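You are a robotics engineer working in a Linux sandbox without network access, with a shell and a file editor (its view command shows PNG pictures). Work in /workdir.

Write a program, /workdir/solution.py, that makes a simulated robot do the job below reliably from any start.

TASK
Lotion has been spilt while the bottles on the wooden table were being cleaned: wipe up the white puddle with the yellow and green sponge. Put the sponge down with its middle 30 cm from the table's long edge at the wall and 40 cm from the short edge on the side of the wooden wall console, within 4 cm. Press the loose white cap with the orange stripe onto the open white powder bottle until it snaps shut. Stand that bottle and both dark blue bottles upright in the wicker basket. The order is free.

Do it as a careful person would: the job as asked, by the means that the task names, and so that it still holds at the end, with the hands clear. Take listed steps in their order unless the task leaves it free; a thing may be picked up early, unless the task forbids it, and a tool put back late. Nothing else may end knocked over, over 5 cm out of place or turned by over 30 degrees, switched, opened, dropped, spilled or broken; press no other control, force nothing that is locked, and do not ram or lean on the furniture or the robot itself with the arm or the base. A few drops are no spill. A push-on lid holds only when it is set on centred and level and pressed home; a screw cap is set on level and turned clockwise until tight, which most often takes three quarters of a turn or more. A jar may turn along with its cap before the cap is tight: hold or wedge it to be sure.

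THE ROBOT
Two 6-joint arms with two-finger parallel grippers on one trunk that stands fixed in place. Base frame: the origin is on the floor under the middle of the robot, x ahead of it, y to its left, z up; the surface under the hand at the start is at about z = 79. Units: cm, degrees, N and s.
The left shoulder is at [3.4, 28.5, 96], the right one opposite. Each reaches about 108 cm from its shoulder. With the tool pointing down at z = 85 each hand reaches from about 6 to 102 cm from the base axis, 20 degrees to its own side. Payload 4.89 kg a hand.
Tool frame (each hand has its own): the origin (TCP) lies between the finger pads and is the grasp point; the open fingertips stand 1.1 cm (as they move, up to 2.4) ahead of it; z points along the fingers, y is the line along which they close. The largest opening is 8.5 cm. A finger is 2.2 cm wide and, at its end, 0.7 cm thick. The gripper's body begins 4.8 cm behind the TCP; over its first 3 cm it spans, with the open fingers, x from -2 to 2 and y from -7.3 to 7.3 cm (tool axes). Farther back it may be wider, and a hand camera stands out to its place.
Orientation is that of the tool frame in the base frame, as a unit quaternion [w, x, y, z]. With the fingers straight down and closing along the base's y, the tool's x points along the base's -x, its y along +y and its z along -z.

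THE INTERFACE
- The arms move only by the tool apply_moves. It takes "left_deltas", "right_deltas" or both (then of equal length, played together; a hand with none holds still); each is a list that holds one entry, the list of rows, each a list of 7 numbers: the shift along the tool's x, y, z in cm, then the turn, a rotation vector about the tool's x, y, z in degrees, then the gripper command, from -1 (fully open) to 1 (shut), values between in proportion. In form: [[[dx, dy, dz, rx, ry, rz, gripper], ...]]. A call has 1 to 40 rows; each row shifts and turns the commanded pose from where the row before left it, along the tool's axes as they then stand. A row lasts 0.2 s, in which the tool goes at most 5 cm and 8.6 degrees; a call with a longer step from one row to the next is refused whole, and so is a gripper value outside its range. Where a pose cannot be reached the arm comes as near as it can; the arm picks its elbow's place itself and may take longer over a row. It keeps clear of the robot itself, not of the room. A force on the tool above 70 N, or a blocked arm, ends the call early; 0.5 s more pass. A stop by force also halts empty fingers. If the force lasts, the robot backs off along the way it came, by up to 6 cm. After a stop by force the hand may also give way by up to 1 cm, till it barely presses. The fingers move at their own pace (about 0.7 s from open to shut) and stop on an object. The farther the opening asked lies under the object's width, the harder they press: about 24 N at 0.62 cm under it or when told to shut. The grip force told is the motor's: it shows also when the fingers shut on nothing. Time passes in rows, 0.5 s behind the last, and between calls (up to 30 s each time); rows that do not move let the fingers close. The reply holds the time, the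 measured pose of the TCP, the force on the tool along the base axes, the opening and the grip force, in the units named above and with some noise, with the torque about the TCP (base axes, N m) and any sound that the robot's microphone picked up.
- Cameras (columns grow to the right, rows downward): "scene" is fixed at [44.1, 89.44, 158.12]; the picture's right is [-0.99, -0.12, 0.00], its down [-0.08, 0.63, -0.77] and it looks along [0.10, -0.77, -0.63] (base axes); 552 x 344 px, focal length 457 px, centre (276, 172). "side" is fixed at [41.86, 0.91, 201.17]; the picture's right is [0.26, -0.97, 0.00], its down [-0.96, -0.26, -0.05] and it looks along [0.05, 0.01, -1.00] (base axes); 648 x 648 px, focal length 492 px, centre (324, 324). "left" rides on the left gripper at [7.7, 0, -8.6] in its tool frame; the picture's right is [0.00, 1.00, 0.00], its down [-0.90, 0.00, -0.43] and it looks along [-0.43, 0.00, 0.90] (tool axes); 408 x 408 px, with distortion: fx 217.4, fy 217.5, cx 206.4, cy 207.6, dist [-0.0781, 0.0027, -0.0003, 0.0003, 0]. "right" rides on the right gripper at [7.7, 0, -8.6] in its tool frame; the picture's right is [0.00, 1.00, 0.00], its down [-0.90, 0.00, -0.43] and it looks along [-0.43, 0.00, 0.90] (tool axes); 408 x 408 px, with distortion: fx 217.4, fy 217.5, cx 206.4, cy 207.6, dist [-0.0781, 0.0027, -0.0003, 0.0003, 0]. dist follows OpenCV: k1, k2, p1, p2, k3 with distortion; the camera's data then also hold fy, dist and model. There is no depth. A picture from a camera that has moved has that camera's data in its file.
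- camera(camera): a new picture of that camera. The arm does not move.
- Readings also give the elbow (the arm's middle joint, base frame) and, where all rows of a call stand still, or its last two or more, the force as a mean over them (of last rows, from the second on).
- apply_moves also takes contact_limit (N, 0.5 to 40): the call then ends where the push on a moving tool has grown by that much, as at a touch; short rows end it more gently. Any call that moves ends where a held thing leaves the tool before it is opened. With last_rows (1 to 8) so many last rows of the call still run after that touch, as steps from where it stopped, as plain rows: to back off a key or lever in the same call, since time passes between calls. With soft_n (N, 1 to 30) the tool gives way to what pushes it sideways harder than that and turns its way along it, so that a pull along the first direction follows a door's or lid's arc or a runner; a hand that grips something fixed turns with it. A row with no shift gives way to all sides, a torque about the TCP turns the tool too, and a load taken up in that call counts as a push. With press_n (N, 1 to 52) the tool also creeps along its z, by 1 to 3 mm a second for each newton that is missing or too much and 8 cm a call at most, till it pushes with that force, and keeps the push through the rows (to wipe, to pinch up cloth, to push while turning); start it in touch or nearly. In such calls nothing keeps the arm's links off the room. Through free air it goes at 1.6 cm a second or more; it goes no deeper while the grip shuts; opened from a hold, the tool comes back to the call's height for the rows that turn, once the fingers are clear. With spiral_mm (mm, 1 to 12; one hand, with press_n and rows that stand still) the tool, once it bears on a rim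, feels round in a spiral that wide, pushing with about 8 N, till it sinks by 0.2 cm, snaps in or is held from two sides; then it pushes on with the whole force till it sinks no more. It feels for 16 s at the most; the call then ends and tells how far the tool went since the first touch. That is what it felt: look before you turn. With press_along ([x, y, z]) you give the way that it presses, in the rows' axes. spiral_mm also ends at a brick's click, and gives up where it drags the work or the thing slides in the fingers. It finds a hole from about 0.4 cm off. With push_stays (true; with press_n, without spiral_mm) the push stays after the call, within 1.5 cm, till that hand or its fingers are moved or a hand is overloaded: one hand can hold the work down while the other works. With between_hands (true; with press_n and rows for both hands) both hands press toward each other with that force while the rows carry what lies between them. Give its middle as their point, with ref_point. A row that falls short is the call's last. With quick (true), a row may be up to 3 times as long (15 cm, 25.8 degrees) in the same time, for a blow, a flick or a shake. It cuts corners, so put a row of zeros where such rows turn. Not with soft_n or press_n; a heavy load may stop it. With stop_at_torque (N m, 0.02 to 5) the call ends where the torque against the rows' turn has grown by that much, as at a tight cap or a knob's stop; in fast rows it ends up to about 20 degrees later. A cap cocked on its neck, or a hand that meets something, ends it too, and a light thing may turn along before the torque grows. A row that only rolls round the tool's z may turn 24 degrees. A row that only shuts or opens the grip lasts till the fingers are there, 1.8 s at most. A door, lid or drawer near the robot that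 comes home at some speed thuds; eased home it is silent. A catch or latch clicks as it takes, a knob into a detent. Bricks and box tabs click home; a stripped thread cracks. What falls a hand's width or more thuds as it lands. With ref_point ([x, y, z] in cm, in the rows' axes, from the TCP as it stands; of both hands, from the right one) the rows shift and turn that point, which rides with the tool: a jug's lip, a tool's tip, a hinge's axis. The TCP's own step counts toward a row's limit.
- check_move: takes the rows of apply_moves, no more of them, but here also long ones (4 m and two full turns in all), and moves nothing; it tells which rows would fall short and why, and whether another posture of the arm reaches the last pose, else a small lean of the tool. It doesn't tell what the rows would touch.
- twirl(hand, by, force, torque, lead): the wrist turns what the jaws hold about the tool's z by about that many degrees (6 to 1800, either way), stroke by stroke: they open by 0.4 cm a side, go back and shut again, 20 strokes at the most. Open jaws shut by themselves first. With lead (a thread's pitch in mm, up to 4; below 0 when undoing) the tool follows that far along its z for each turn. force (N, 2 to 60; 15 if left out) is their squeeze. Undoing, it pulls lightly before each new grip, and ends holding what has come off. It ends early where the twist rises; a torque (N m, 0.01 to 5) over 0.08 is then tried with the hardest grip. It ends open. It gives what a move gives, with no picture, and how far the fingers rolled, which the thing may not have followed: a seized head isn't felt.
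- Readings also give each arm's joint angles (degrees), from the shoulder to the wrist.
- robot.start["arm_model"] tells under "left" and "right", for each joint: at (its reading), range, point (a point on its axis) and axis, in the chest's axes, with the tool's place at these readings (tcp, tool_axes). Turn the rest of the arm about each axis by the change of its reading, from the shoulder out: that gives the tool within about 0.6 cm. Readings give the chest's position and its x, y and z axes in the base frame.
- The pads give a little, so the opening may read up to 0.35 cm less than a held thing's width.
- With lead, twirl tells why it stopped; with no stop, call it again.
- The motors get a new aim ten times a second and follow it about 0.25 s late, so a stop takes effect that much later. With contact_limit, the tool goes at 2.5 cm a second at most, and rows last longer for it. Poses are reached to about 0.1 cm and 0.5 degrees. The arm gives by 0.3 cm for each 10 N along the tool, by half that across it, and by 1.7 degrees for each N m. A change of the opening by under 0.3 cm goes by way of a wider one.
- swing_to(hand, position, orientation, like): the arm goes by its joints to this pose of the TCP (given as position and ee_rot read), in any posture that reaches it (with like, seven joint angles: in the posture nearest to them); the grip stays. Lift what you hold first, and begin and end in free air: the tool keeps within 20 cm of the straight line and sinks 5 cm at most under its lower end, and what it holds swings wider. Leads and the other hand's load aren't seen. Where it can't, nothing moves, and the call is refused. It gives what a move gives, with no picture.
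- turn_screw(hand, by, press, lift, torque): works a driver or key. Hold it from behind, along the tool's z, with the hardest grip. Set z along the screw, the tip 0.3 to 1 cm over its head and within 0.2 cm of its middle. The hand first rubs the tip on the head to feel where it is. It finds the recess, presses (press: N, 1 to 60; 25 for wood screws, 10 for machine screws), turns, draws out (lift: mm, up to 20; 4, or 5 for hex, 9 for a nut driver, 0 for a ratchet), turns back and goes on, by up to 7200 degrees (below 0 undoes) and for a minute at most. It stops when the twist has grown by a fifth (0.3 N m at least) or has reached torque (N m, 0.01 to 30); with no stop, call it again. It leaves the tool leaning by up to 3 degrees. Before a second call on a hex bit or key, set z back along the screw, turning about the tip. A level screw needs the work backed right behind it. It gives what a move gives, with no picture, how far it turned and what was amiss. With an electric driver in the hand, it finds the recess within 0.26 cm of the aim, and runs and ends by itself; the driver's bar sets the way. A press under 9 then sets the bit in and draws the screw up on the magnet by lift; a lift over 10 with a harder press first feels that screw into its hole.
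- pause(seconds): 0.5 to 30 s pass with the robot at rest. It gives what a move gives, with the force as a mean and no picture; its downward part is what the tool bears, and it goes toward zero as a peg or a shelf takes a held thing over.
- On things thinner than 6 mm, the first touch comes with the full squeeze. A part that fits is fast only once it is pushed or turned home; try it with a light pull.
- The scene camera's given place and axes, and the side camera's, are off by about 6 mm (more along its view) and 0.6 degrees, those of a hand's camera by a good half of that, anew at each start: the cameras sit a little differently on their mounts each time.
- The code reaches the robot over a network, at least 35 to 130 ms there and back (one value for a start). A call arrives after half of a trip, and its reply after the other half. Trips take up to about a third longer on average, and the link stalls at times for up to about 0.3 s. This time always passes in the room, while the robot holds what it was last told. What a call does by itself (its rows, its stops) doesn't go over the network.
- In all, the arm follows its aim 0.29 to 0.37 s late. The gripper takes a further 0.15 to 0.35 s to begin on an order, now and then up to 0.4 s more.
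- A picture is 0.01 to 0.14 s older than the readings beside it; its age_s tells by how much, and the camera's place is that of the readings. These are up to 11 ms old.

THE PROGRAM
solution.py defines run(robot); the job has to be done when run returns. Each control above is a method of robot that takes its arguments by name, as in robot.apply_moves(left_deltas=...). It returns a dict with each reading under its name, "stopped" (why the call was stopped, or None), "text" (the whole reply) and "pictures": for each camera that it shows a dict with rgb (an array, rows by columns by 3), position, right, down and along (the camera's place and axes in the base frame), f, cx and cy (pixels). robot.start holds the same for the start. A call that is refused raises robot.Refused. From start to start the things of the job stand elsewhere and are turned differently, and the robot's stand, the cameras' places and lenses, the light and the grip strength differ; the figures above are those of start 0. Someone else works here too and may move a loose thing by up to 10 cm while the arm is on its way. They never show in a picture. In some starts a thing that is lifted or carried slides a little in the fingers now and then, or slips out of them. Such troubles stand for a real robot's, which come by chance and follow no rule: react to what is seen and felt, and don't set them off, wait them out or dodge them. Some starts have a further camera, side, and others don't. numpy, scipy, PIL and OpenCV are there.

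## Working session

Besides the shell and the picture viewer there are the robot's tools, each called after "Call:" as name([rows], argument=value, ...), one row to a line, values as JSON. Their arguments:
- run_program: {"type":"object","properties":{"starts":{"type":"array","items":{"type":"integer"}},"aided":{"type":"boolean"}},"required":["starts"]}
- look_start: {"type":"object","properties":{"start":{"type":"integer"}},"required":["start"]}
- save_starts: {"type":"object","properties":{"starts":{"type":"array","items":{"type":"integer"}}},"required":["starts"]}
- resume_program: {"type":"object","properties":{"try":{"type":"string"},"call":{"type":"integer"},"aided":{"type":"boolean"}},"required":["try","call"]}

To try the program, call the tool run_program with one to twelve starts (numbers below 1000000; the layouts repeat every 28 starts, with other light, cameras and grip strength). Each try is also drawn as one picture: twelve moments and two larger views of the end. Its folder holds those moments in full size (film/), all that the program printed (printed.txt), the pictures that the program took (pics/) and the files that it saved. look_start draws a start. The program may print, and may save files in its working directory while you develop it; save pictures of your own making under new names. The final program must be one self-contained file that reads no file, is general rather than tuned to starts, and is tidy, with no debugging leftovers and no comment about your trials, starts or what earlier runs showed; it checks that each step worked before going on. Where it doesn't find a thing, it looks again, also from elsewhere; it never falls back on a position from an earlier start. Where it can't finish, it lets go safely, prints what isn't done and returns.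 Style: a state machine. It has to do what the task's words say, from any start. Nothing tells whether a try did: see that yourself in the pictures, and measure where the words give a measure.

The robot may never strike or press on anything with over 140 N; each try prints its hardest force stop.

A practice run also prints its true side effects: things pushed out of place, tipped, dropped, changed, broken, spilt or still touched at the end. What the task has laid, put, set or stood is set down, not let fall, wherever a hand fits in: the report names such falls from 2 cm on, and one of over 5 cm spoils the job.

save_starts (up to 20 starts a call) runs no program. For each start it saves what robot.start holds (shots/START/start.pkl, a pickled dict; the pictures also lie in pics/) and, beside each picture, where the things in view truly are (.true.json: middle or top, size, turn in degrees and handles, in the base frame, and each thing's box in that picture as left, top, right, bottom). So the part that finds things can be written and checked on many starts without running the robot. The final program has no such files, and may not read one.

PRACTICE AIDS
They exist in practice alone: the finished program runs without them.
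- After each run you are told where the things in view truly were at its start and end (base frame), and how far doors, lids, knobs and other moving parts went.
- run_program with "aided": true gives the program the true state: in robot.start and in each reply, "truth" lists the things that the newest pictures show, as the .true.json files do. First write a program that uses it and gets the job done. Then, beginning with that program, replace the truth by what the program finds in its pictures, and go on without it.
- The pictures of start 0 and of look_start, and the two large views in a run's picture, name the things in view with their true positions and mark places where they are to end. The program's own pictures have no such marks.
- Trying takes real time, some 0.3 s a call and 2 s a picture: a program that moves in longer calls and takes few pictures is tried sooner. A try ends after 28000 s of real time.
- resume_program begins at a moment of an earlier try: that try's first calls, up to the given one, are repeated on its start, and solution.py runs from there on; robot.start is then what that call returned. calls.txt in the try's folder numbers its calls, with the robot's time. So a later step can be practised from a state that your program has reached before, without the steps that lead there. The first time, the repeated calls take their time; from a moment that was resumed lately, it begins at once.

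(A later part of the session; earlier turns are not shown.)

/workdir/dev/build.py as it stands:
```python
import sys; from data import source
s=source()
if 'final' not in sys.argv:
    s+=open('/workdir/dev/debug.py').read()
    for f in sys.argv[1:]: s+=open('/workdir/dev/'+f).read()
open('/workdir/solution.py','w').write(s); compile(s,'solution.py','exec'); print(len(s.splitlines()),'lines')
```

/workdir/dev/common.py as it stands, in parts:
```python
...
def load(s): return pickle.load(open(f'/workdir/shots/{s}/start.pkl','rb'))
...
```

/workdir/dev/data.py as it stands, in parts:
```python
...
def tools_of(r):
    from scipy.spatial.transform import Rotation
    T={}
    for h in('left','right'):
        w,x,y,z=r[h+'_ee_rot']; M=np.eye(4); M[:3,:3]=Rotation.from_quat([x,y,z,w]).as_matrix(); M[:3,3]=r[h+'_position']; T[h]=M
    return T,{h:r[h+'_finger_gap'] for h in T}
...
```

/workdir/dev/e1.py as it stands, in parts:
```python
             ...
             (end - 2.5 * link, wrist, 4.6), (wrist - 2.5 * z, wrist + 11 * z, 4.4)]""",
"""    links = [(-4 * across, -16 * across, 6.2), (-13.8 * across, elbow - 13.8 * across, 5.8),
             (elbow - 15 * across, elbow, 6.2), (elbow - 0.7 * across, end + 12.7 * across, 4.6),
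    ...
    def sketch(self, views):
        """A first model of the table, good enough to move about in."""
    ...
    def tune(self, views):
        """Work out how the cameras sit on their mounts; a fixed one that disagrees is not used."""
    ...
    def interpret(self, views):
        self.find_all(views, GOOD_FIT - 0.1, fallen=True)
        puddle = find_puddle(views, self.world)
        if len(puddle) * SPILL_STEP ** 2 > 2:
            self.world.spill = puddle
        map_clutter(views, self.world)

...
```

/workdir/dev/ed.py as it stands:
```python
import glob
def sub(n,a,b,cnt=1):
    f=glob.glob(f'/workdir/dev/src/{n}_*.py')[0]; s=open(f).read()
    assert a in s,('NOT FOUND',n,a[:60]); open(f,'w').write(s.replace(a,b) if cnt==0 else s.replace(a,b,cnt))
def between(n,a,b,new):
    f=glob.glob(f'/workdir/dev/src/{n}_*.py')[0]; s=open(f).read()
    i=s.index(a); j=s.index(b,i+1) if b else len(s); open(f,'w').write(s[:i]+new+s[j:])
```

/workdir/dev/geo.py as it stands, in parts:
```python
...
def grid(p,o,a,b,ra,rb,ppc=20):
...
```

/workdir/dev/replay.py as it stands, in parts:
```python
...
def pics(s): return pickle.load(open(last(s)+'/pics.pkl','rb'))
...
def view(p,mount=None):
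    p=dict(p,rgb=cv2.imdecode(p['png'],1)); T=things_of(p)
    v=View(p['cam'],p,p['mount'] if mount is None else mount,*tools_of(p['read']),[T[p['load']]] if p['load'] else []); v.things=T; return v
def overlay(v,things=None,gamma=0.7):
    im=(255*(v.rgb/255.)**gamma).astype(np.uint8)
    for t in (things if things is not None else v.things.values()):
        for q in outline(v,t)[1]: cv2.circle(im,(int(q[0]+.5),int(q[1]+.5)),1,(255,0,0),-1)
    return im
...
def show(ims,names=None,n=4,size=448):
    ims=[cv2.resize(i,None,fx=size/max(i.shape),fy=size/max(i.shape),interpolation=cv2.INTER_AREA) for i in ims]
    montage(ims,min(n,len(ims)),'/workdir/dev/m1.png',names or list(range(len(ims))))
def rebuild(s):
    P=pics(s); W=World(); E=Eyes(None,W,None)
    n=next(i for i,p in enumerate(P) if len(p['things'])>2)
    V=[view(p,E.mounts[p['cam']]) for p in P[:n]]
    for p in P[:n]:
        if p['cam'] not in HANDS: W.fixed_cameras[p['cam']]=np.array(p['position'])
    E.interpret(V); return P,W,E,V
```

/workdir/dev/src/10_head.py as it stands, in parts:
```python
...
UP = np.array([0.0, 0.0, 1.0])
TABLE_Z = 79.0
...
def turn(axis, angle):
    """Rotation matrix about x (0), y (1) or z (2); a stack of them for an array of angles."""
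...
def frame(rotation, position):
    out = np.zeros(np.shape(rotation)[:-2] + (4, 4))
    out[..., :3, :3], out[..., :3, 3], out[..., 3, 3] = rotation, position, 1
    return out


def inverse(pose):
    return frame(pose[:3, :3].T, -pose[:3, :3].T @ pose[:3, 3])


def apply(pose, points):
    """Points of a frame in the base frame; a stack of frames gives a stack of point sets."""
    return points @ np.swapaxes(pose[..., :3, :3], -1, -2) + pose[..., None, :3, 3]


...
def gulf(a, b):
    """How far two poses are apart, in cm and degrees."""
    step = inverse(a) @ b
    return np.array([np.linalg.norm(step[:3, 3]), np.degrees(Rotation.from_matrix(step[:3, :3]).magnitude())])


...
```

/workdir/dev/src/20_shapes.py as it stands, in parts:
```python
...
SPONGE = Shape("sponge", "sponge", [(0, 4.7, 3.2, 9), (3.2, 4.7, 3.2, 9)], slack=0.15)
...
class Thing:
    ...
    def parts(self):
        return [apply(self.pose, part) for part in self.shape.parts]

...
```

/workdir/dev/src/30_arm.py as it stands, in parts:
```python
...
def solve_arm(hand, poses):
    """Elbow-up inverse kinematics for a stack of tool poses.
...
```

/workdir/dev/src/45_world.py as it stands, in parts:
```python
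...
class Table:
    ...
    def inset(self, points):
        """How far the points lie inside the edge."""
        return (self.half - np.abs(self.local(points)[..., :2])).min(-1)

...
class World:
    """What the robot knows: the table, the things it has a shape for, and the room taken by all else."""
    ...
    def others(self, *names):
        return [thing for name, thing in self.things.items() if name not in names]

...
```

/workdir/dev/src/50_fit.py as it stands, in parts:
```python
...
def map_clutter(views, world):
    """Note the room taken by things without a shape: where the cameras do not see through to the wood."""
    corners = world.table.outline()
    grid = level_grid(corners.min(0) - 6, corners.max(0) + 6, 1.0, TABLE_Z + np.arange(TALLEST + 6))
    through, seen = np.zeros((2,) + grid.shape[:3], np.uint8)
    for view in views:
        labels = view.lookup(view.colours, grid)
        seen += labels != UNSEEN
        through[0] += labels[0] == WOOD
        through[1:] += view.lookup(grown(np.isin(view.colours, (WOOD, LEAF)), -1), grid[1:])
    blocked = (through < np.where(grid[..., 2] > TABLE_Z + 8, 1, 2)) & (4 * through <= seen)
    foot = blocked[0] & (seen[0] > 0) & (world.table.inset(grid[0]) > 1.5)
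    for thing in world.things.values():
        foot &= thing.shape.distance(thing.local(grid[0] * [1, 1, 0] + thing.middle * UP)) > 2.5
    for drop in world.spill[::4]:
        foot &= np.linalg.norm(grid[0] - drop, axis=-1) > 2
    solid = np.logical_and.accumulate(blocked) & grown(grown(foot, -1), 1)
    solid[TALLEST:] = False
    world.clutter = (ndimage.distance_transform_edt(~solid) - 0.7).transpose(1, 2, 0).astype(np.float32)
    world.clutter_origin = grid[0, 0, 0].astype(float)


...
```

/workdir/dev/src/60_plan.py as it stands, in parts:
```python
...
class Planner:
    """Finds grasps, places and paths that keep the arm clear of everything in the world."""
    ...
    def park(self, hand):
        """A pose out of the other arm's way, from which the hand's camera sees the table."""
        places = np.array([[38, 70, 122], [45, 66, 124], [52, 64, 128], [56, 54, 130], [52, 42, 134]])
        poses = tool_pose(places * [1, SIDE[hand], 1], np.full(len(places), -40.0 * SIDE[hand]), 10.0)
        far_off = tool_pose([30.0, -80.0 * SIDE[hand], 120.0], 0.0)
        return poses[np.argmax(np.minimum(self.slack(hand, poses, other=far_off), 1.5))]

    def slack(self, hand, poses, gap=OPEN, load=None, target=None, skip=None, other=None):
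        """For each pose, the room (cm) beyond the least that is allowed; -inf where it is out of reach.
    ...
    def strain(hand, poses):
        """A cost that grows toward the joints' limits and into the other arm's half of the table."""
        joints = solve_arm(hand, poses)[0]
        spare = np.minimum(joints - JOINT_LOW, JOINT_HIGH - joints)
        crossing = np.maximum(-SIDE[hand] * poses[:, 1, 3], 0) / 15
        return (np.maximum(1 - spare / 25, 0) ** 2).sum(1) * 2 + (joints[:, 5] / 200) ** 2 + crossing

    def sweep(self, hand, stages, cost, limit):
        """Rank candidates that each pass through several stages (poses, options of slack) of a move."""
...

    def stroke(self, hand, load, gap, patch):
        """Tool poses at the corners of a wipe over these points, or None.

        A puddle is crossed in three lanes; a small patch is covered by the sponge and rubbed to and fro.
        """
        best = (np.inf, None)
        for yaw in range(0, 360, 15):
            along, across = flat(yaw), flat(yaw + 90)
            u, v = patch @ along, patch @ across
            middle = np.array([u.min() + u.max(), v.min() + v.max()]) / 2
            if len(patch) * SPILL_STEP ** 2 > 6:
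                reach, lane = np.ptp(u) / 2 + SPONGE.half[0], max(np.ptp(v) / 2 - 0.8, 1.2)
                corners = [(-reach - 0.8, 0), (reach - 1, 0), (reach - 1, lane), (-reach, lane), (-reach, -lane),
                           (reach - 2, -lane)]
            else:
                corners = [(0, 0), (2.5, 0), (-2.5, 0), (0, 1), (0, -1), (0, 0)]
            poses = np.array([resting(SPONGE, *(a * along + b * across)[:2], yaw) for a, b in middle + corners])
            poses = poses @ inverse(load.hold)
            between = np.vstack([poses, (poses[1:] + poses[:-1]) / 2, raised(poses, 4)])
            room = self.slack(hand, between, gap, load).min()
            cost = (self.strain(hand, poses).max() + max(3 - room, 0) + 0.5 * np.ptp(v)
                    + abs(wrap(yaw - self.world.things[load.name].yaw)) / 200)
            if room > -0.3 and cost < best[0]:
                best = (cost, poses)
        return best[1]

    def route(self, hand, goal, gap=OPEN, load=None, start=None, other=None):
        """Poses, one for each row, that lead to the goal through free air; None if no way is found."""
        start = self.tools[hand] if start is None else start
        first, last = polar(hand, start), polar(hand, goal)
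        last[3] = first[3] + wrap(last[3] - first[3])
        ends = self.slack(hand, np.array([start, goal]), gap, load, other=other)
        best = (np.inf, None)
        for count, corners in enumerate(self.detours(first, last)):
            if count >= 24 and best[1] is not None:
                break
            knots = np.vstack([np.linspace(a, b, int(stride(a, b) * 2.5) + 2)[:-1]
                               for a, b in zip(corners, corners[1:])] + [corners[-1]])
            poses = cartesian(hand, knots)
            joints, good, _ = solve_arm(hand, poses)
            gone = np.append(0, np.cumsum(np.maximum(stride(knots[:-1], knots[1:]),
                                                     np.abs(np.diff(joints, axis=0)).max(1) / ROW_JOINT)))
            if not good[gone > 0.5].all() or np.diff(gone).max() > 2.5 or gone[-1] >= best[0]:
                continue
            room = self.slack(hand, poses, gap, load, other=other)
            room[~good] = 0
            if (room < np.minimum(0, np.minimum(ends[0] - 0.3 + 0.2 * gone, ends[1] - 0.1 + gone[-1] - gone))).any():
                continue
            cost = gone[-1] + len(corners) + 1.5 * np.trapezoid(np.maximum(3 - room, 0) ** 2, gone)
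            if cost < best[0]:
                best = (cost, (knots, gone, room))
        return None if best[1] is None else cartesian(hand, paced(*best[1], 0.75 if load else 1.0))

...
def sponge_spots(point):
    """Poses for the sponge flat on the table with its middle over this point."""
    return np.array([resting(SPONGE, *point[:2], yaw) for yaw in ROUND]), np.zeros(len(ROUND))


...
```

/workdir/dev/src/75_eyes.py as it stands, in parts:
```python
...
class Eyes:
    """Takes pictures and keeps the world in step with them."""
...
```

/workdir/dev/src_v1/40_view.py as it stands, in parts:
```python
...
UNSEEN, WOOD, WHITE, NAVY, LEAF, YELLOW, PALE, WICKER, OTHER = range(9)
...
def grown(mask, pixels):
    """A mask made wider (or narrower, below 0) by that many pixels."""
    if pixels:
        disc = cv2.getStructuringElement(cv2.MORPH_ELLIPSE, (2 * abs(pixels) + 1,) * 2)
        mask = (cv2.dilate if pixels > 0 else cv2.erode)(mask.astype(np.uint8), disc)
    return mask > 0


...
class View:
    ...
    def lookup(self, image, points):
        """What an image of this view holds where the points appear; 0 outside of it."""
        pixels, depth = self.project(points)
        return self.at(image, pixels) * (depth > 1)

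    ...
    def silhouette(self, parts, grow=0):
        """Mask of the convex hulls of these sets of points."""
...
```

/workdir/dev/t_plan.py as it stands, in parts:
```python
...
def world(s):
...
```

Call:
run_program(starts=[107,117,100,115], aided=true)

```text
start 107: the program ran to its end; ended at 182 s after 74 calls; force stops 0; side effects: none; picture: runs/014_start107/film.png
truly, at the start (base frame, cm): sponge middle [36.2, -4.4, 80.6]; wooden table top [60.0, 10.0, 79.0], turned -90.0 degrees; powder bottle middle [71.9, 22.1, 86.3], turned 18.0 degrees; wicker basket middle [28.6, 48.3, 84.5], turned 90.0 degrees; lotion bottle middle [79.1, 11.0, 88.4], turned 70.0 degrees; lotion bottle middle [76.5, -2.2, 88.4], turned 65.0 degrees; bottle cap middle [76.5, -2.2, 97.5], turned 65.0 degrees; flip lid middle [83.5, 31.2, 96.9], turned to -0.0 degrees (shut 0.0, open 150.0); bottle cap middle [79.1, 11.0, 97.5], turned 70.0 degrees; nail brush middle [70.0, 42.0, 80.7], turned -20.0 degrees; lotion bottle middle [83.5, 31.2, 87.7], turned -90.0 degrees; bottle cap middle [67.0, 7.0, 81.0], turned -90.0 degrees; wet wipe middle [45.1, -44.5, 82.6], its own corners [[39.1, -41.8, 81.6], [51.2, -43.2, 81.6], [51.6, -39.7, 82.7], [40.4, -40.7, 83.1]], 47% lying open
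truly, at the end (base frame, cm): sponge middle [73.4, -12.1, 80.6]; wooden table top [60.0, 10.0, 79.0], turned -90.0 degrees; powder bottle middle [71.9, 22.1, 86.3], turned 18.0 degrees; wicker basket middle [28.6, 48.3, 84.5], turned 90.0 degrees; lotion bottle middle [79.1, 11.0, 88.4], turned 70.0 degrees; lotion bottle middle [76.5, -2.2, 88.4], turned 65.0 degrees; bottle cap middle [76.5, -2.2, 97.5], turned 65.0 degrees; bottle cap middle [67.0, 7.0, 81.0], turned -90.0 degrees; bottle cap middle [79.1, 11.0, 97.5], turned 70.0 degrees; wet wipe middle [45.1, -44.5, 82.6], its own corners [[39.1, -41.8, 81.6], [51.2, -43.2, 81.6], [51.6, -39.7, 82.7], [40.4, -40.7, 83.1]], 47% lying open; lotion bottle middle [83.5, 31.2, 87.7], turned -90.0 degrees; wet wipes pack middle [44.7, -45.8, 81.2], turned -7.0 degrees
truly, parts that move: flip lid turns from 0 (shut) to 150 (open) degrees: -0 at the start, -0 to -0 on the way, -0 at the end; wipes lid turns from 0 (shut) to 172 (open) degrees: 163.2 at the start, 163.2 to 163.2 on the way, 163.2 at the end
variant 0 /workdir/runs/014_start107 540 [4.60000153 5.80000038 0.        ]
0 F [-0.1  2.7  4.3] traces 222 [(222, [3.2, -5.2])]
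1 F [0.  3.2 3. ] traces 586 [(586, [4.9, -6.5])]
2 F [-0.8  2.9  4.7] traces 766 [(766, [5.9, -6.4])]
calls 74 t 182.2 cpu 7

start 117: the program ran to its end; ended at 202 s after 80 calls; force stops 0; side effects: blue bottle is still touched; sponge was let fall 2 cm into its place; picture: runs/014_start117/film.png
truly, at the start (base frame, cm): sponge middle [40.3, -17.6, 80.6]; wooden table top [65.0, 15.0, 79.0], turned -90.0 degrees; powder bottle middle [96.4, 6.5, 86.3], turned 100.0 degrees; wicker basket middle [45.8, 17.3, 84.5], turned -117.0 degrees; lotion bottle middle [75.2, 1.2, 88.4], turned 6.0 degrees; lotion bottle middle [94.5, -33.6, 88.4], turned 159.0 degrees; bottle cap middle [75.2, 1.2, 97.5], turned 6.0 degrees; wet wipe middle [50.1, -39.5, 82.6], its own corners [[44.1, -36.8, 81.6], [56.2, -38.3, 81.6], [56.6, -34.7, 82.7], [45.4, -35.7, 83.1]], 47% lying open; bottle cap middle [72.0, 12.0, 81.0], turned -90.0 degrees; wet wipe middle [49.6, -41.8, 81.5], its own corners [[43.5, -40.0, 81.6], [55.8, -41.5, 81.6], [56.4, -36.6, 81.4], [44.1, -35.0, 81.4]], 67% lying open; wet wipes pack middle [49.7, -40.8, 81.2], turned -7.0 degrees; wipes lid middle [48.9, -47.1, 84.5], turned to 163.2 degrees (shut 0.0, open 172.0); flip lid middle [88.5, 18.6, 96.9], turned to -0.0 degrees (shut 0.0, open 150.0)
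truly, at the end (base frame, cm): sponge middle [78.4, -7.0, 80.6]; wooden table top [65.0, 15.0, 79.0], turned -90.0 degrees; powder bottle middle [96.4, 6.5, 86.3], turned 100.0 degrees; wicker basket middle [45.8, 17.3, 84.5], turned -117.0 degrees; lotion bottle middle [75.3, 1.3, 88.4], turned 9.0 degrees; lotion bottle middle [94.5, -33.6, 88.4], turned 159.0 degrees; bottle cap middle [75.3, 1.3, 97.5], turned 9.0 degrees; bottle cap middle [72.0, 12.0, 81.0], turned -90.0 degrees; lotion bottle middle [88.5, 18.6, 87.7], turned -90.0 degrees; flip lid middle [88.5, 18.6, 96.9], turned to -0.0 degrees (shut 0.0, open 150.0); bottle cap middle [94.5, -33.6, 97.5], turned 159.0 degrees; wet wipe middle [50.1, -39.5, 82.6], its own corners [[44.1, -36.8, 81.6], [56.2, -38.3, 81.6], [56.6, -34.7, 82.7], [45.4, -35.7, 83.1]], 47% lying open
truly, parts that move: wipes lid turns from 0 (shut) to 172 (open) degrees: 163.2 at the start, 163.2 to 163.2 on the way, 163.2 at the end; flip lid turns from 0 (shut) to 150 (open) degrees: -0 at the start, -0 to -0 on the way, -0 at the end
variant 1 /workdir/runs/014_start117 592 [4.99999924 6.2        0.        ]
0 F [0.5 1.7 3.8] traces 0 
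1 F [0.4 1.5 3.3] traces 0 
2 F [0.5 2.6 3.6] traces 0 
calls 80 t 202.1 cpu 7

start 100: the program ran to its end; ended at 168 s after 76 calls; force stops 0; side effects: sponge is still touched; picture: runs/014_start100/film.png
truly, at the start (base frame, cm): sponge middle [52.7, -27.0, 80.6]; wooden table top [70.0, 10.0, 79.0], turned -90.0 degrees; powder bottle middle [86.0, 20.8, 86.3], turned -145.0 degrees; wicker basket middle [45.6, 22.5, 84.5], turned 32.0 degrees; lotion bottle middle [101.1, 11.6, 88.4], turned 27.0 degrees; lotion bottle middle [83.7, -9.6, 88.4], turned 54.0 degrees; bottle cap middle [83.7, -9.6, 97.5], turned 54.0 degrees; wet wipe middle [55.1, -44.5, 82.6], its own corners [[49.1, -41.8, 81.6], [61.2, -43.2, 81.6], [61.6, -39.7, 82.7], [50.4, -40.7, 83.1]], 47% lying open; bottle cap middle [77.0, 7.0, 81.0], turned -90.0 degrees; wet wipes pack middle [54.7, -45.8, 81.2], turned -7.0 degrees; wet wipe middle [54.6, -46.8, 81.5], its own corners [[48.5, -45.0, 81.6], [60.9, -46.5, 81.6], [61.4, -41.6, 81.4], [49.1, -40.0, 81.4]], 67% lying open
truly, at the end (base frame, cm): sponge middle [83.0, -12.7, 106.0]; wooden table top [70.0, 10.0, 79.0], turned -90.0 degrees; powder bottle middle [86.0, 20.8, 86.3], turned -145.0 degrees; wicker basket middle [45.6, 22.5, 84.5], turned 32.0 degrees; lotion bottle middle [101.1, 11.6, 88.4], turned 27.0 degrees; lotion bottle middle [83.7, -9.6, 88.4], turned 54.0 degrees; bottle cap middle [83.7, -9.6, 97.5], turned 54.0 degrees; bottle cap middle [101.1, 11.6, 97.5], turned 27.0 degrees; bottle cap middle [77.0, 7.0, 81.0], turned -90.0 degrees
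truly, parts that move: flip lid turns from 0 (shut) to 150 (open) degrees: -0 at the start, -0 to -0 on the way, -0 at the end; wipes lid turns from 0 (shut) to 172 (open) degrees: 163.2 at the start, 163.2 to 163.2 on the way, 163.2 at the end
variant 2 /workdir/runs/014_start100 608 [4.99999924 6.2        0.        ]
0 F [2.1 1.1 3.8] traces 336 [(310, [5.0, 0.2]), (26, [2.0, 2.6])]
1 F [3.2 0.4 3.9] traces 0 
2 F [1.9 1.4 4.6] traces 0 
calls 76 t 167.5 cpu 7

start 115: the program crashed; ended at 58 s after 30 calls; force stops 0; side effects: sponge was laid on the spill, not wiped over it; picture: runs/014_start115/film.png
truly, at the start (base frame, cm): sponge middle [36.7, 7.1, 80.6]; wooden table top [60.0, 15.0, 79.0], turned -90.0 degrees; powder bottle middle [92.8, 21.3, 86.3], turned 26.0 degrees; wicker basket middle [34.9, 33.8, 84.5], turned 101.0 degrees; lotion bottle middle [96.1, 34.4, 88.4], turned -76.0 degrees; lotion bottle middle [95.0, -14.7, 88.4], turned -161.0 degrees; flip lid middle [83.5, 38.8, 96.9], turned to -0.0 degrees (shut 0.0, open 150.0); bottle cap middle [67.0, 12.0, 81.0], turned -90.0 degrees
truly, at the end (base frame, cm): sponge middle [36.7, 7.1, 80.6]; wooden table top [60.0, 15.0, 79.0], turned -90.0 degrees; powder bottle middle [92.8, 21.3, 86.3], turned 26.0 degrees; wicker basket middle [35.0, 33.9, 84.5], turned 100.0 degrees; lotion bottle middle [96.1, 34.4, 88.4], turned -76.0 degrees; lotion bottle middle [95.0, -14.7, 88.4], turned -161.0 degrees; wipes lid middle [43.9, -47.1, 84.5], turned to 163.2 degrees (shut 0.0, open 172.0)
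truly, parts that move: flip lid turns from 0 (shut) to 150 (open) degrees: -0 at the start, -0 to -0 on the way, -0 at the end; wipes lid turns from 0 (shut) to 172 (open) degrees: 163.2 at the start, 163.2 to 163.2 on the way, 163.2 at the end
variant 3 /workdir/runs/014_start115 580 [4.99999924 5.79999943 0.        ]
calls 30 t 57.5 cpu 9
Traceback (most recent call last):
  File "solution.py", line 1780, in run
    if "HOOK" in globals(): HOOK(job)
                            ~~~~^^^^^
  File "solution.py", line 1793, in HOOK
    job.take(); job.lift(); h = b.hand; c = job.puddle = w.spill.mean(0)
    ~~~~~~~~^^
  File "solution.py", line 1765, in g
    try: out = f(self, *a, **k)
               ~^^^^^^^^^^^^^^^
  File "solution.py", line 1543, in take
    body.park(other_hand(hand))
    ~~~~~~~~~^^^^^^^^^^^^^^^^^^
  File "solution.py", line 1225, in park
    self.travel(hand, self.planner.park(hand))
    ~~~~~~~~~~~^^^^^^^^^^^^^^^^^^^^^^^^^^^^^^^
  File "solution.py", line 1219, in travel
    raise Trouble("no free way for the %s arm" % hand)
<run_path>.Trouble: no free way for the left arm
```

```bash
cd /workdir/dev; cut -c1-170 ../runs/014_start115/log.txt | grep -v " pic "; sed -i 's/^    for p in P\[:n\]:$/    W.fixed_cameras=[np.array(p["position"]) for p in P[:n] if p["cam"] not in HANDS]/; /W.fixed_cameras\[p/d' replay.py; python - <<'E'
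from ed import *
s=open('replay.py').read()
i=s.index('def rebuild')
s=s[:i]+'''class Fake:
    def __init__(s,P): s.start={'pictures':{p['cam']:p for p in P[:20]}}
def rebuild(s):
    P=pics(s); W=World(); E=Eyes(Fake(P),W,None)
    n=next(i for i,p in enumerate(P) if p['cam']=='side')+1
    V=[view(p,E.mounts[p['cam']]) for p in P[:n]]
    E.sketch([v for v in V if v.by_hand][:8]); E.tune(V); E.interpret(V); return P,W,E,V
def cl(W):
    h=(W.clutter<0).sum(2); im=np.zeros(h.shape+(3,),np.uint8); im[...,0]=np.clip(h*9,0,255); im[...,1]=(h>0)*80
    im=cv2.resize(im,None,fx=5,fy=5,interpolation=cv2.INTER_NEAREST)
    for t in W.things.values():
        q=(np.vstack(t.parts())-W.clutter_origin+.5)[:,1::-1]*5; cv2.polylines(im,[cv2.convexHull(q.astype(np.int32))],True,(255,255,255))
    for q in (W.spill-W.clutter_origin+.5)[:,1::-1]*5: im[int(q[1]),int(q[0])]=(0,255,255)
    return im[::-1,::-1].copy()
if __name__=='__main__':
    P=pics(int(sys.argv[1]) if sys.argv[1].isdigit() else sys.argv[1]); idx=list(map(int,sys.argv[2:])); show([overlay(view(P[i])) for i in idx],idx)
'''
open('replay.py','w').write(s)
E
grep -E "pic|traces" ../runs/014_start107/log.txt | tail -16 | tr '\n' '|'; python replay.py 107 8 9 18 19 20 21 24 25
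```

```text
== survey 
1 3.2 l 12 [51.89, 41.92, 133.92] F [0.3, -0.3, -0.4] gap 8.52 0.1   
2 6.6 r 13 [52.05, -41.92, 133.97] F [0.1, 0.4, 0.6] gap 8.53 0.1   
3 9.7 l 12 [45.76, 26.98, 127.03] F [0.0, 0.3, -0.2] gap 8.52 0.1   
5 12.8 l 11 [72.83, 21.9, 124.46] F [-0.1, -0.1, 0.7] gap 8.52 0.0   
7 16.2 l 13 [78.49, 14.02, 114.76] F [-0.3, 0.3, 0.0] gap 8.52 0.1   
9 19.3 l 11 [79.0, 40.25, 119.38] F [0.3, 0.1, -0.1] gap 8.52 0.1   
11 23.1 l 15 [52.01, 41.97, 133.96] F [0.6, 0.1, -0.6] gap 8.52 0.0   
12 26.3 r 12 [45.78, -26.98, 126.95] F [0.0, -0.2, -0.6] gap 8.53 0.1   
14 29.4 r 11 [72.76, -21.94, 124.6] F [-1.2, -0.4, -0.5] gap 8.53 0.0   
16 32.8 r 13 [78.5, -13.92, 114.71] F [0.4, 0.5, -0.7] gap 8.53 0.0   
18 35.9 r 11 [79.0, -40.24, 119.39] F [-0.3, -1.5, -0.3] gap 8.53 0.1   
20 39.7 r 15 [52.05, -41.96, 134.01] F [0.0, 0.1, 0.9] gap 8.53 0.0   
21 46.6 l 16 [45.96, 63.04, 111.33] F [0.0, -0.1, 0.1] gap 8.52 0.0   
23 50.9 l 17 [52.06, 64.02, 128.0] F [0.0, 0.6, 0.2] gap 8.52 0.0   
24 54.3 r 13 [46.01, -62.91, 111.38] F [0.3, 0.9, 0.6] gap 8.53 0.1   
26 57.5 r 12 [37.99, -69.99, 122.01] F [0.0, 0.6, 1.4] gap 8.53 0.0   
    basket [34.9, 33.7, 84.5] yaw 101 lean 0.0 err [-0.11, -0.2, 0.0] yaw 1 truetilt 0
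    blue bottle [96.0, 34.3, 88.8] yaw 103 lean 0.0 err [-0.14, -0.13, 0.0] yaw -1 truetilt 0
    other blue bottle [94.9, -14.8, 88.8] yaw 20 lean 0.0 err [-0.1, -0.12, 0.0] yaw 1 truetilt 0
    powder bottle [92.7, 21.2, 86.4] yaw 26 lean 0.0 err [-0.05, -0.11, 0.05] yaw -0 truetilt 0
    green bottle [83.5, 38.7, 88.4] yaw 89 lean 0.0 
    cap [66.9, 11.9, 81.0] yaw 91 lean 0.0 
    sponge [36.6, 7.0, 80.6] yaw 63 lean 0.0 err [-0.12, -0.15, 0.0] yaw 0 truetilt None
    table [59.25, 15.25] spill 580 ['scene', 'side'] {'left': [-0.0, -0.1, 0.2, 0.3, 0.1, -0.0], 'right': [-0.2, 0.4, -0.3, -0.5, 0.2, -0.2]}
== take sponge
!! take no free way for the left arm
29 pic scene 13|30 pic side 14|31 pic right 15|34 pic right 16|43 pic right 17|45 pic right 18|47 pic right 19|    traces 222 [50.5, -12.8, 79.0]|54 pic right 20|56 pic right 21|58 pic right 22|    traces 586 [48.5, -12.1, 79.0]|65 pic right 23|67 pic right 24|69 pic right 25|    traces 766 [47.5, -12.4, 79.0]|
```

View /workdir/dev/m1.png

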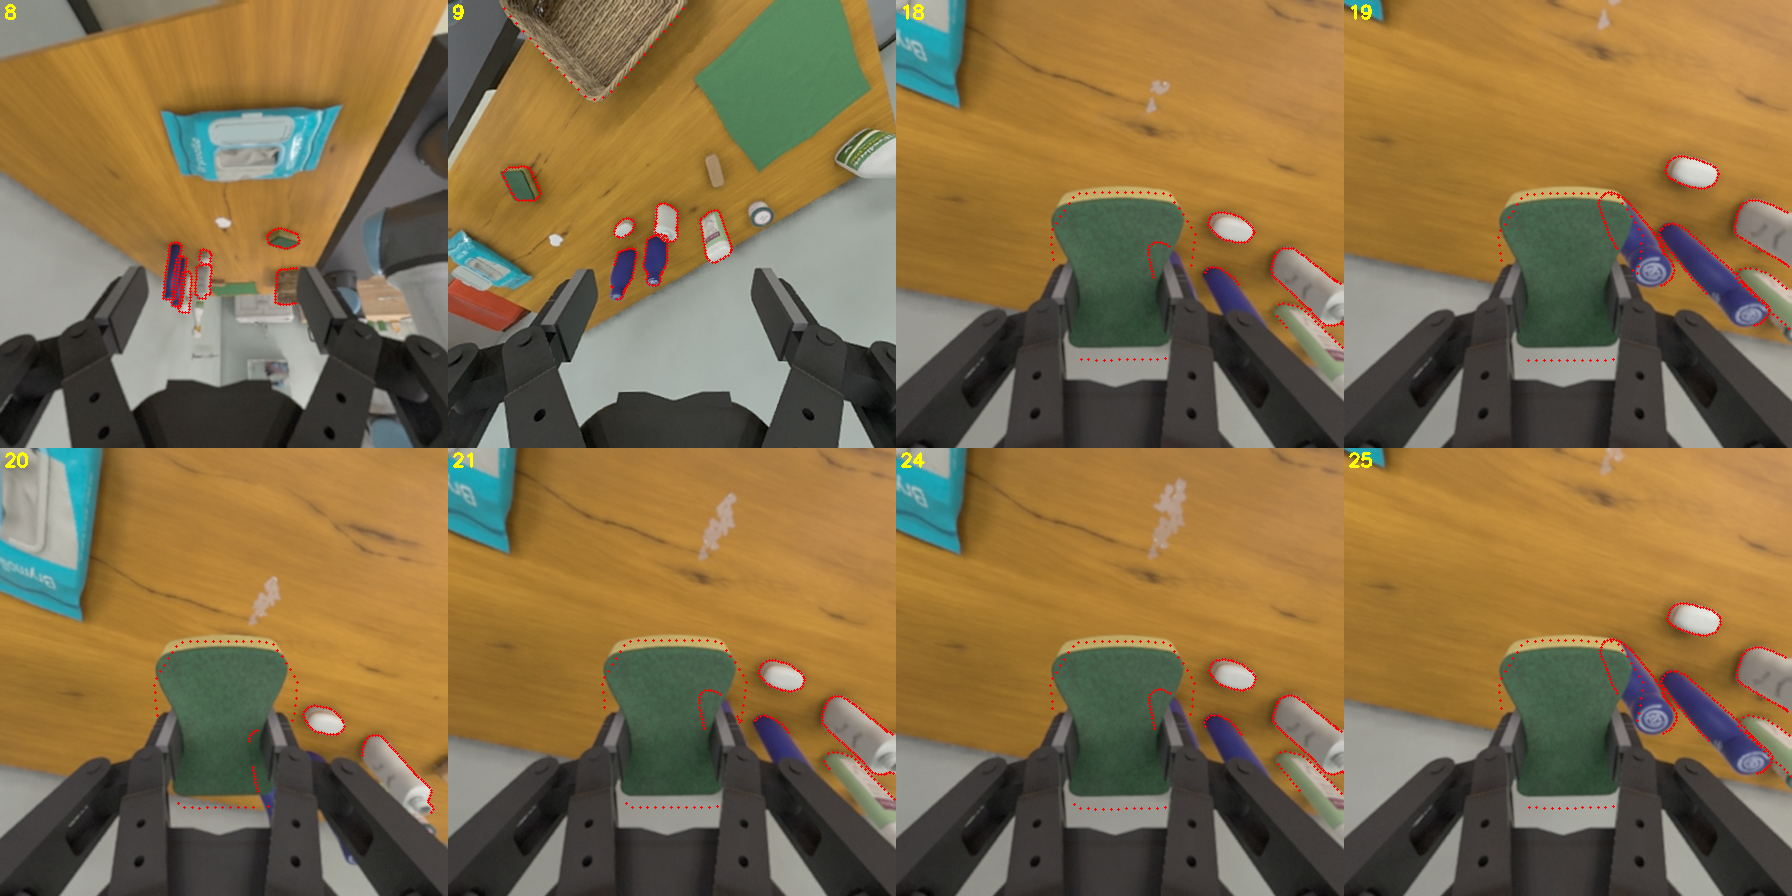

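```bash
cd /workdir/dev; cat > a1.py <<'E'
from replay import *
P,W,E,V=rebuild(115); T=tools_of(P[-1]['read'])[0]; pl=Planner(W,T)
g=pl.park('left'); print(g[:3,3]); print(pl.slack('left',np.array([T['left'],g])),np.round(pl.rooms,1)); print(solve_arm('left',np.array([T['left'],g]))[0].round())
print(pl.route('left',g) is None, W.fixed_cameras)
ims=[cl(W)]
for s in (107,117,100): ims.append(cl(rebuild(s)[1]))
show(ims,n=2,size=700)
E
python a1.py
```

```text
[ 52.  42. 134.]
[-2.06904812  2.15538483] [[ -2.1   7.4 168.1  16.6  44.7]
 [  2.2   7.4 168.3  13.3  40. ]]
[[-46.   1.  70.  71.  80. -86.]
 [-22.  -5.  67.  66.  81. -61.]]
True [array([ 72.69, 102.62, 201.66]), array([ 77.46,  26.5 , 234.2 ])]
```

View /workdir/dev/m1.png

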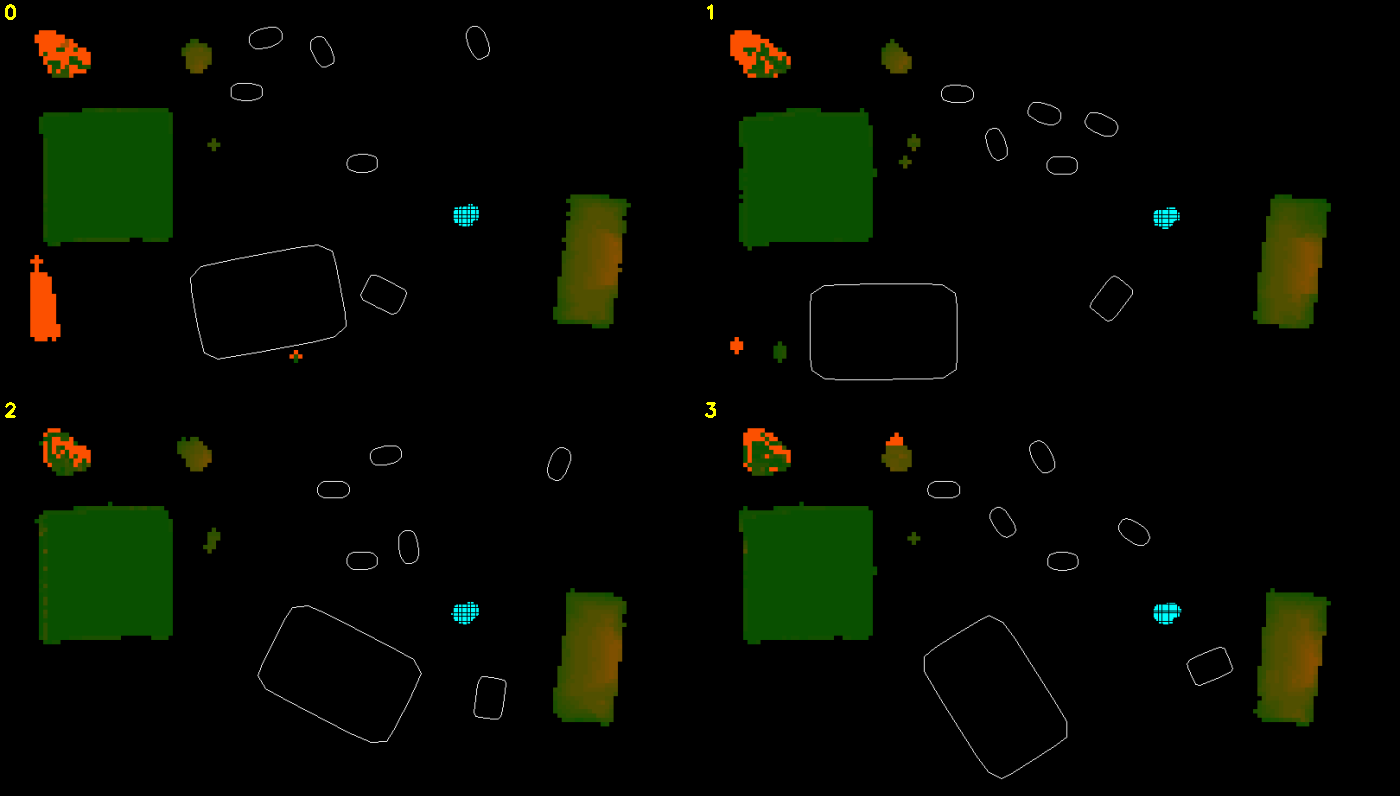

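```bash
cd /workdir/dev; cat > e3.py <<'E'
from ed import *
between(50,"    through, seen = np.zeros","    for thing in world.things.values():",'''    through, seen = np.zeros((2,) + grid.shape[:3], np.uint8)
    for view in views:
        in_sight = (view.colours != UNSEEN) & ~view.silhouette([p for thing in world.others() for p in thing.parts()], 2)
        seen += view.lookup(in_sight, grid)
        through[0] += view.lookup(in_sight & (view.colours == WOOD), grid[0])
        through[1:] += view.lookup(in_sight & grown(np.isin(view.colours, (WOOD, LEAF)), -1), grid[1:])
    blocked = np.where(grid[..., 2] > TABLE_Z + 4, through == 0, 2 * through < seen)
    foot = blocked[0] & (seen[0] >= 3) & (world.table.inset(grid[0]) > 1.5)
''')
sub(30,"(-4 * across, -16 * across, 6.2)","(-4 * across, -19 * across, 6.2)")
sub(60,"""            if (room < np.minimum(0, np.minimum(ends[0] - 0.3 + 0.2 * gone, ends[1] - 0.1 + gone[-1] - gone))).any():
                continue
""","""            leaving = np.logical_and.accumulate(room < 0) * min(ends[0] - 0.4, 0)
            if (room < np.minimum(leaving, ends[1] - 0.1 + gone[-1] - gone)).any():
                continue
""")
between(60,"    def stroke(","    def route(",'''    def stroke(self, hand, load, gap, patch):
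        """Tool poses that wipe over these points in widening circles, or None if there is no room for that."""
        angles = np.arange(0.0, 1441, 30)
        spiral = np.minimum(angles / 230, 1)[:, None] * turn(2, angles)[:, :, 0]
        spots = sponge_spots((patch.min(0) + patch.max(0)) / 2)[0]
        overhang = [np.maximum(np.abs(apply(inverse(spot), patch)) - SPONGE.half, 0).max() for spot in spots]
        poses = spots @ inverse(load.hold)
        cost = overhang + np.array([gulf(self.tools[hand], pose)[1] for pose in poses]) / 120
        for radius in (2.0, 1.2):
            stages = [(frame(np.eye(3), shift) @ poses, dict(gap=gap, load=load))
                      for shift in (*(radius * spiral[-12::2]), 4 * UP)]
            for _, k in self.sweep(hand, stages, cost, 1):
                return frame(np.eye(3), radius * spiral) @ poses[k]
        return None

''')
E
python e3.py; cat > a1.py <<'E'
from replay import *
show([cl(rebuild(s)[1]) for s in (115,107,117,100)],n=2,size=600)
E
python a1.py; python t_plan.py 3 23 12 9 13 17
```

```text
Traceback (most recent call last):
  File "/workdir/dev/t_plan.py", line 36, in <module>
    t0=time.time(); print(s,simulate(job(world(s))),round(time.time()-t0),flush=True)
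                            ~~~~~~~~^^^^^^^^^^^^^^^
  File "/workdir/dev/t_plan.py", line 31, in simulate
    if P.stroke(g.hand,load,4.3,W.spill) is None: out+=' NOSTROKE'
       ~~~~~~~~^^^^^^^^^^^^^^^^^^^^^^^^^
  File "<string>", line 1000, in stroke
  File "<string>", line 70, in frame
ValueError: could not broadcast input array from shape (49,3) into shape (3,)
```

View /workdir/dev/m1.png

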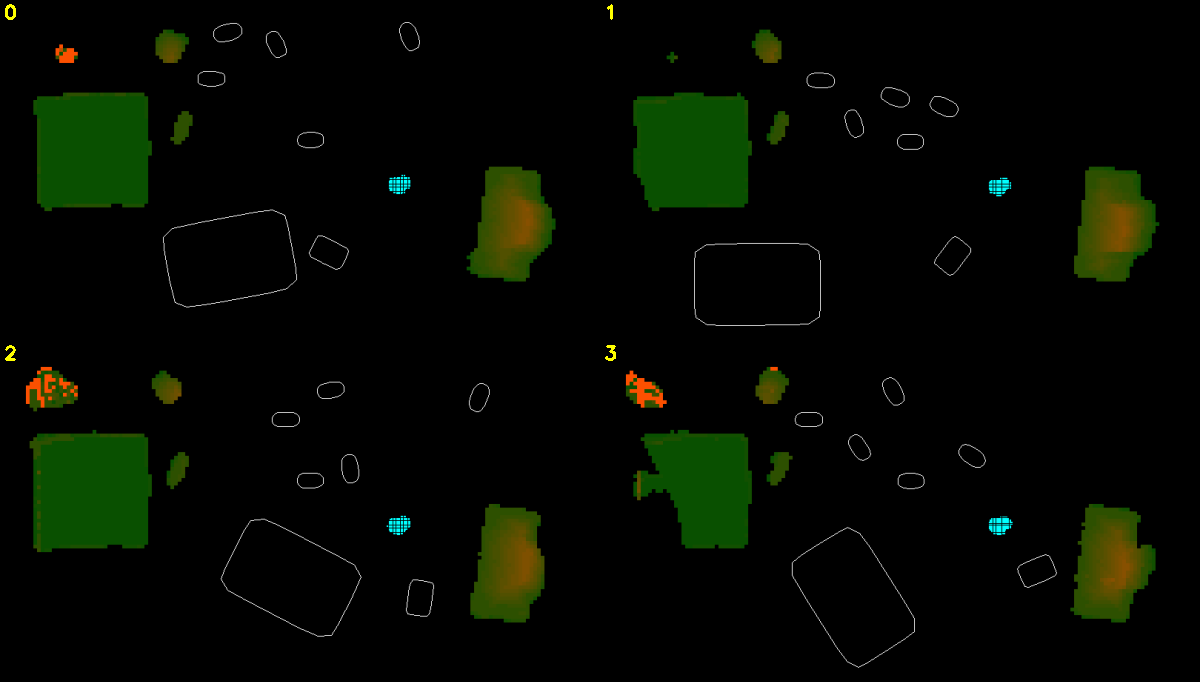

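```bash
cd /workdir/dev; python - <<'E'
from ed import *
sub(50,"""    blocked = np.where(grid[..., 2] > TABLE_Z + 4, through == 0, 2 * through < seen)
    foot = blocked[0] & (seen[0] >= 3)""","""    blocked = (through == 0) | (grid[..., 2] < TABLE_Z + 5) & (2 * through < seen)
    foot = blocked[0] & (seen[0] >= 2)""")
sub(10,"""    out = np.zeros(np.shape(rotation)[:-2] + (4, 4))""","""    out = np.zeros(np.broadcast_shapes(np.shape(rotation)[:-2], np.shape(position)[:-1]) + (4, 4))""")
E
python a1.py; python t_plan.py 3 23 12 9 13 17; python build.py
```

```text
3  po l c0.1+0.9 t15 w4; ca l c0.1+0.1 t-0 w4; bl l c0.6+0.5 t15 w4; ot l c2.9+1.8 t55 w4; sp r c0.5+0.0 t-0 w6;  4
23  po l c0.3+0.6 t30 w4; ca l c2.7+1.9 t15 w4; bl l c0.2+0.5 t-0 w4; ot l c0.7+2.4 t30 w4; sp r c0.1+0.0 t-0 w6;  5
12  po r c0.1+0.1 t15 w4; ca l c2.4+0.1 t15 w4; ot r c0.8+0.5 t30 w4; bl l c0.1+0.3 t-0 w4; sp r c0.9+0.0 t-0 w6;  2
9  po r c4.8+1.1 t-40 w4; ca l c0.1+0.0 t-0 w4; bl r c0.1+0.8 t15 w4; ot r c0.1+2.1 t-0 w4; sp r c0.3+0.0 t-0 w6;  3
13  po l c0.3+0.1 t-0 w4; ca l c0.1+0.0 t-0 w4; bl l c1.2+0.5 t30 w4; ot l c1.9+0.7 t30 w4; sp r c0.0+0.0 t-0 w6;  6
17  po l c0.2+0.0 t-0 w4; ca l c0.1+0.0 t-0 w4; bl l c0.9+0.4 t30 w4; ot l c1.6+1.8 t45 w4; sp r c0.0+0.0 t-0 w6;  5
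1773 lines
```

View /workdir/dev/m1.png

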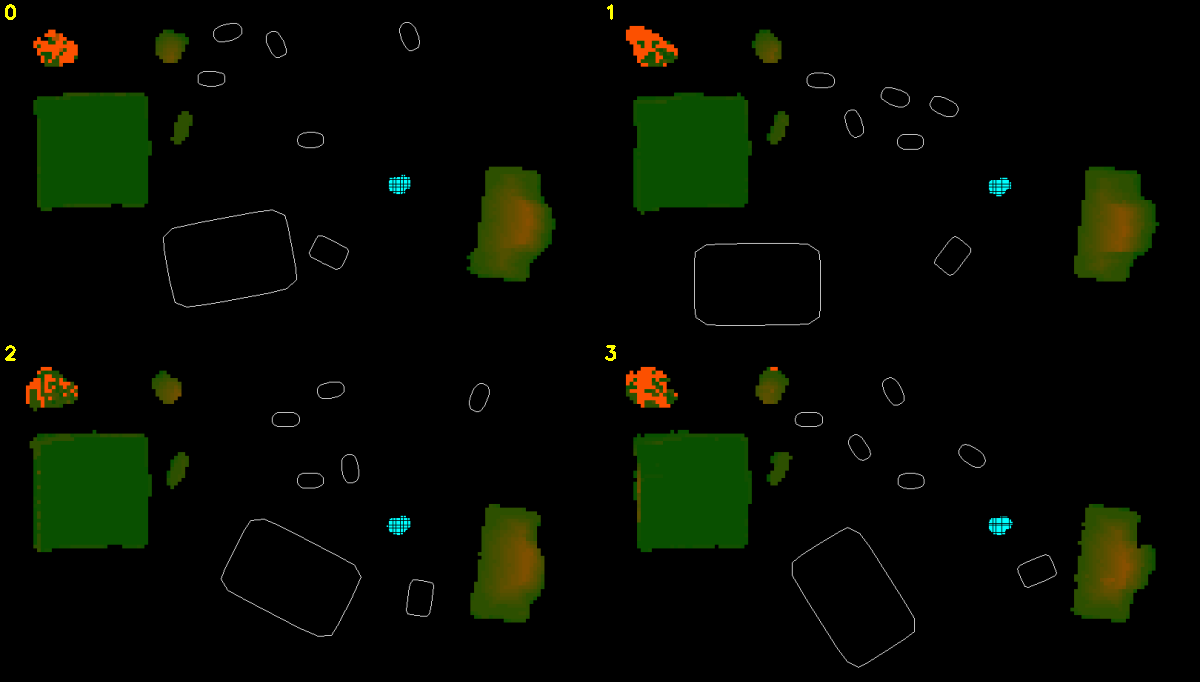

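```bash
cd /workdir/dev; sed -i 's|poses\[:, 1, 3\], 0) / 15|poses[:, 1, 3], 0) / 30|' src/60_plan.py; python build.py
```

```text
1773 lines
```

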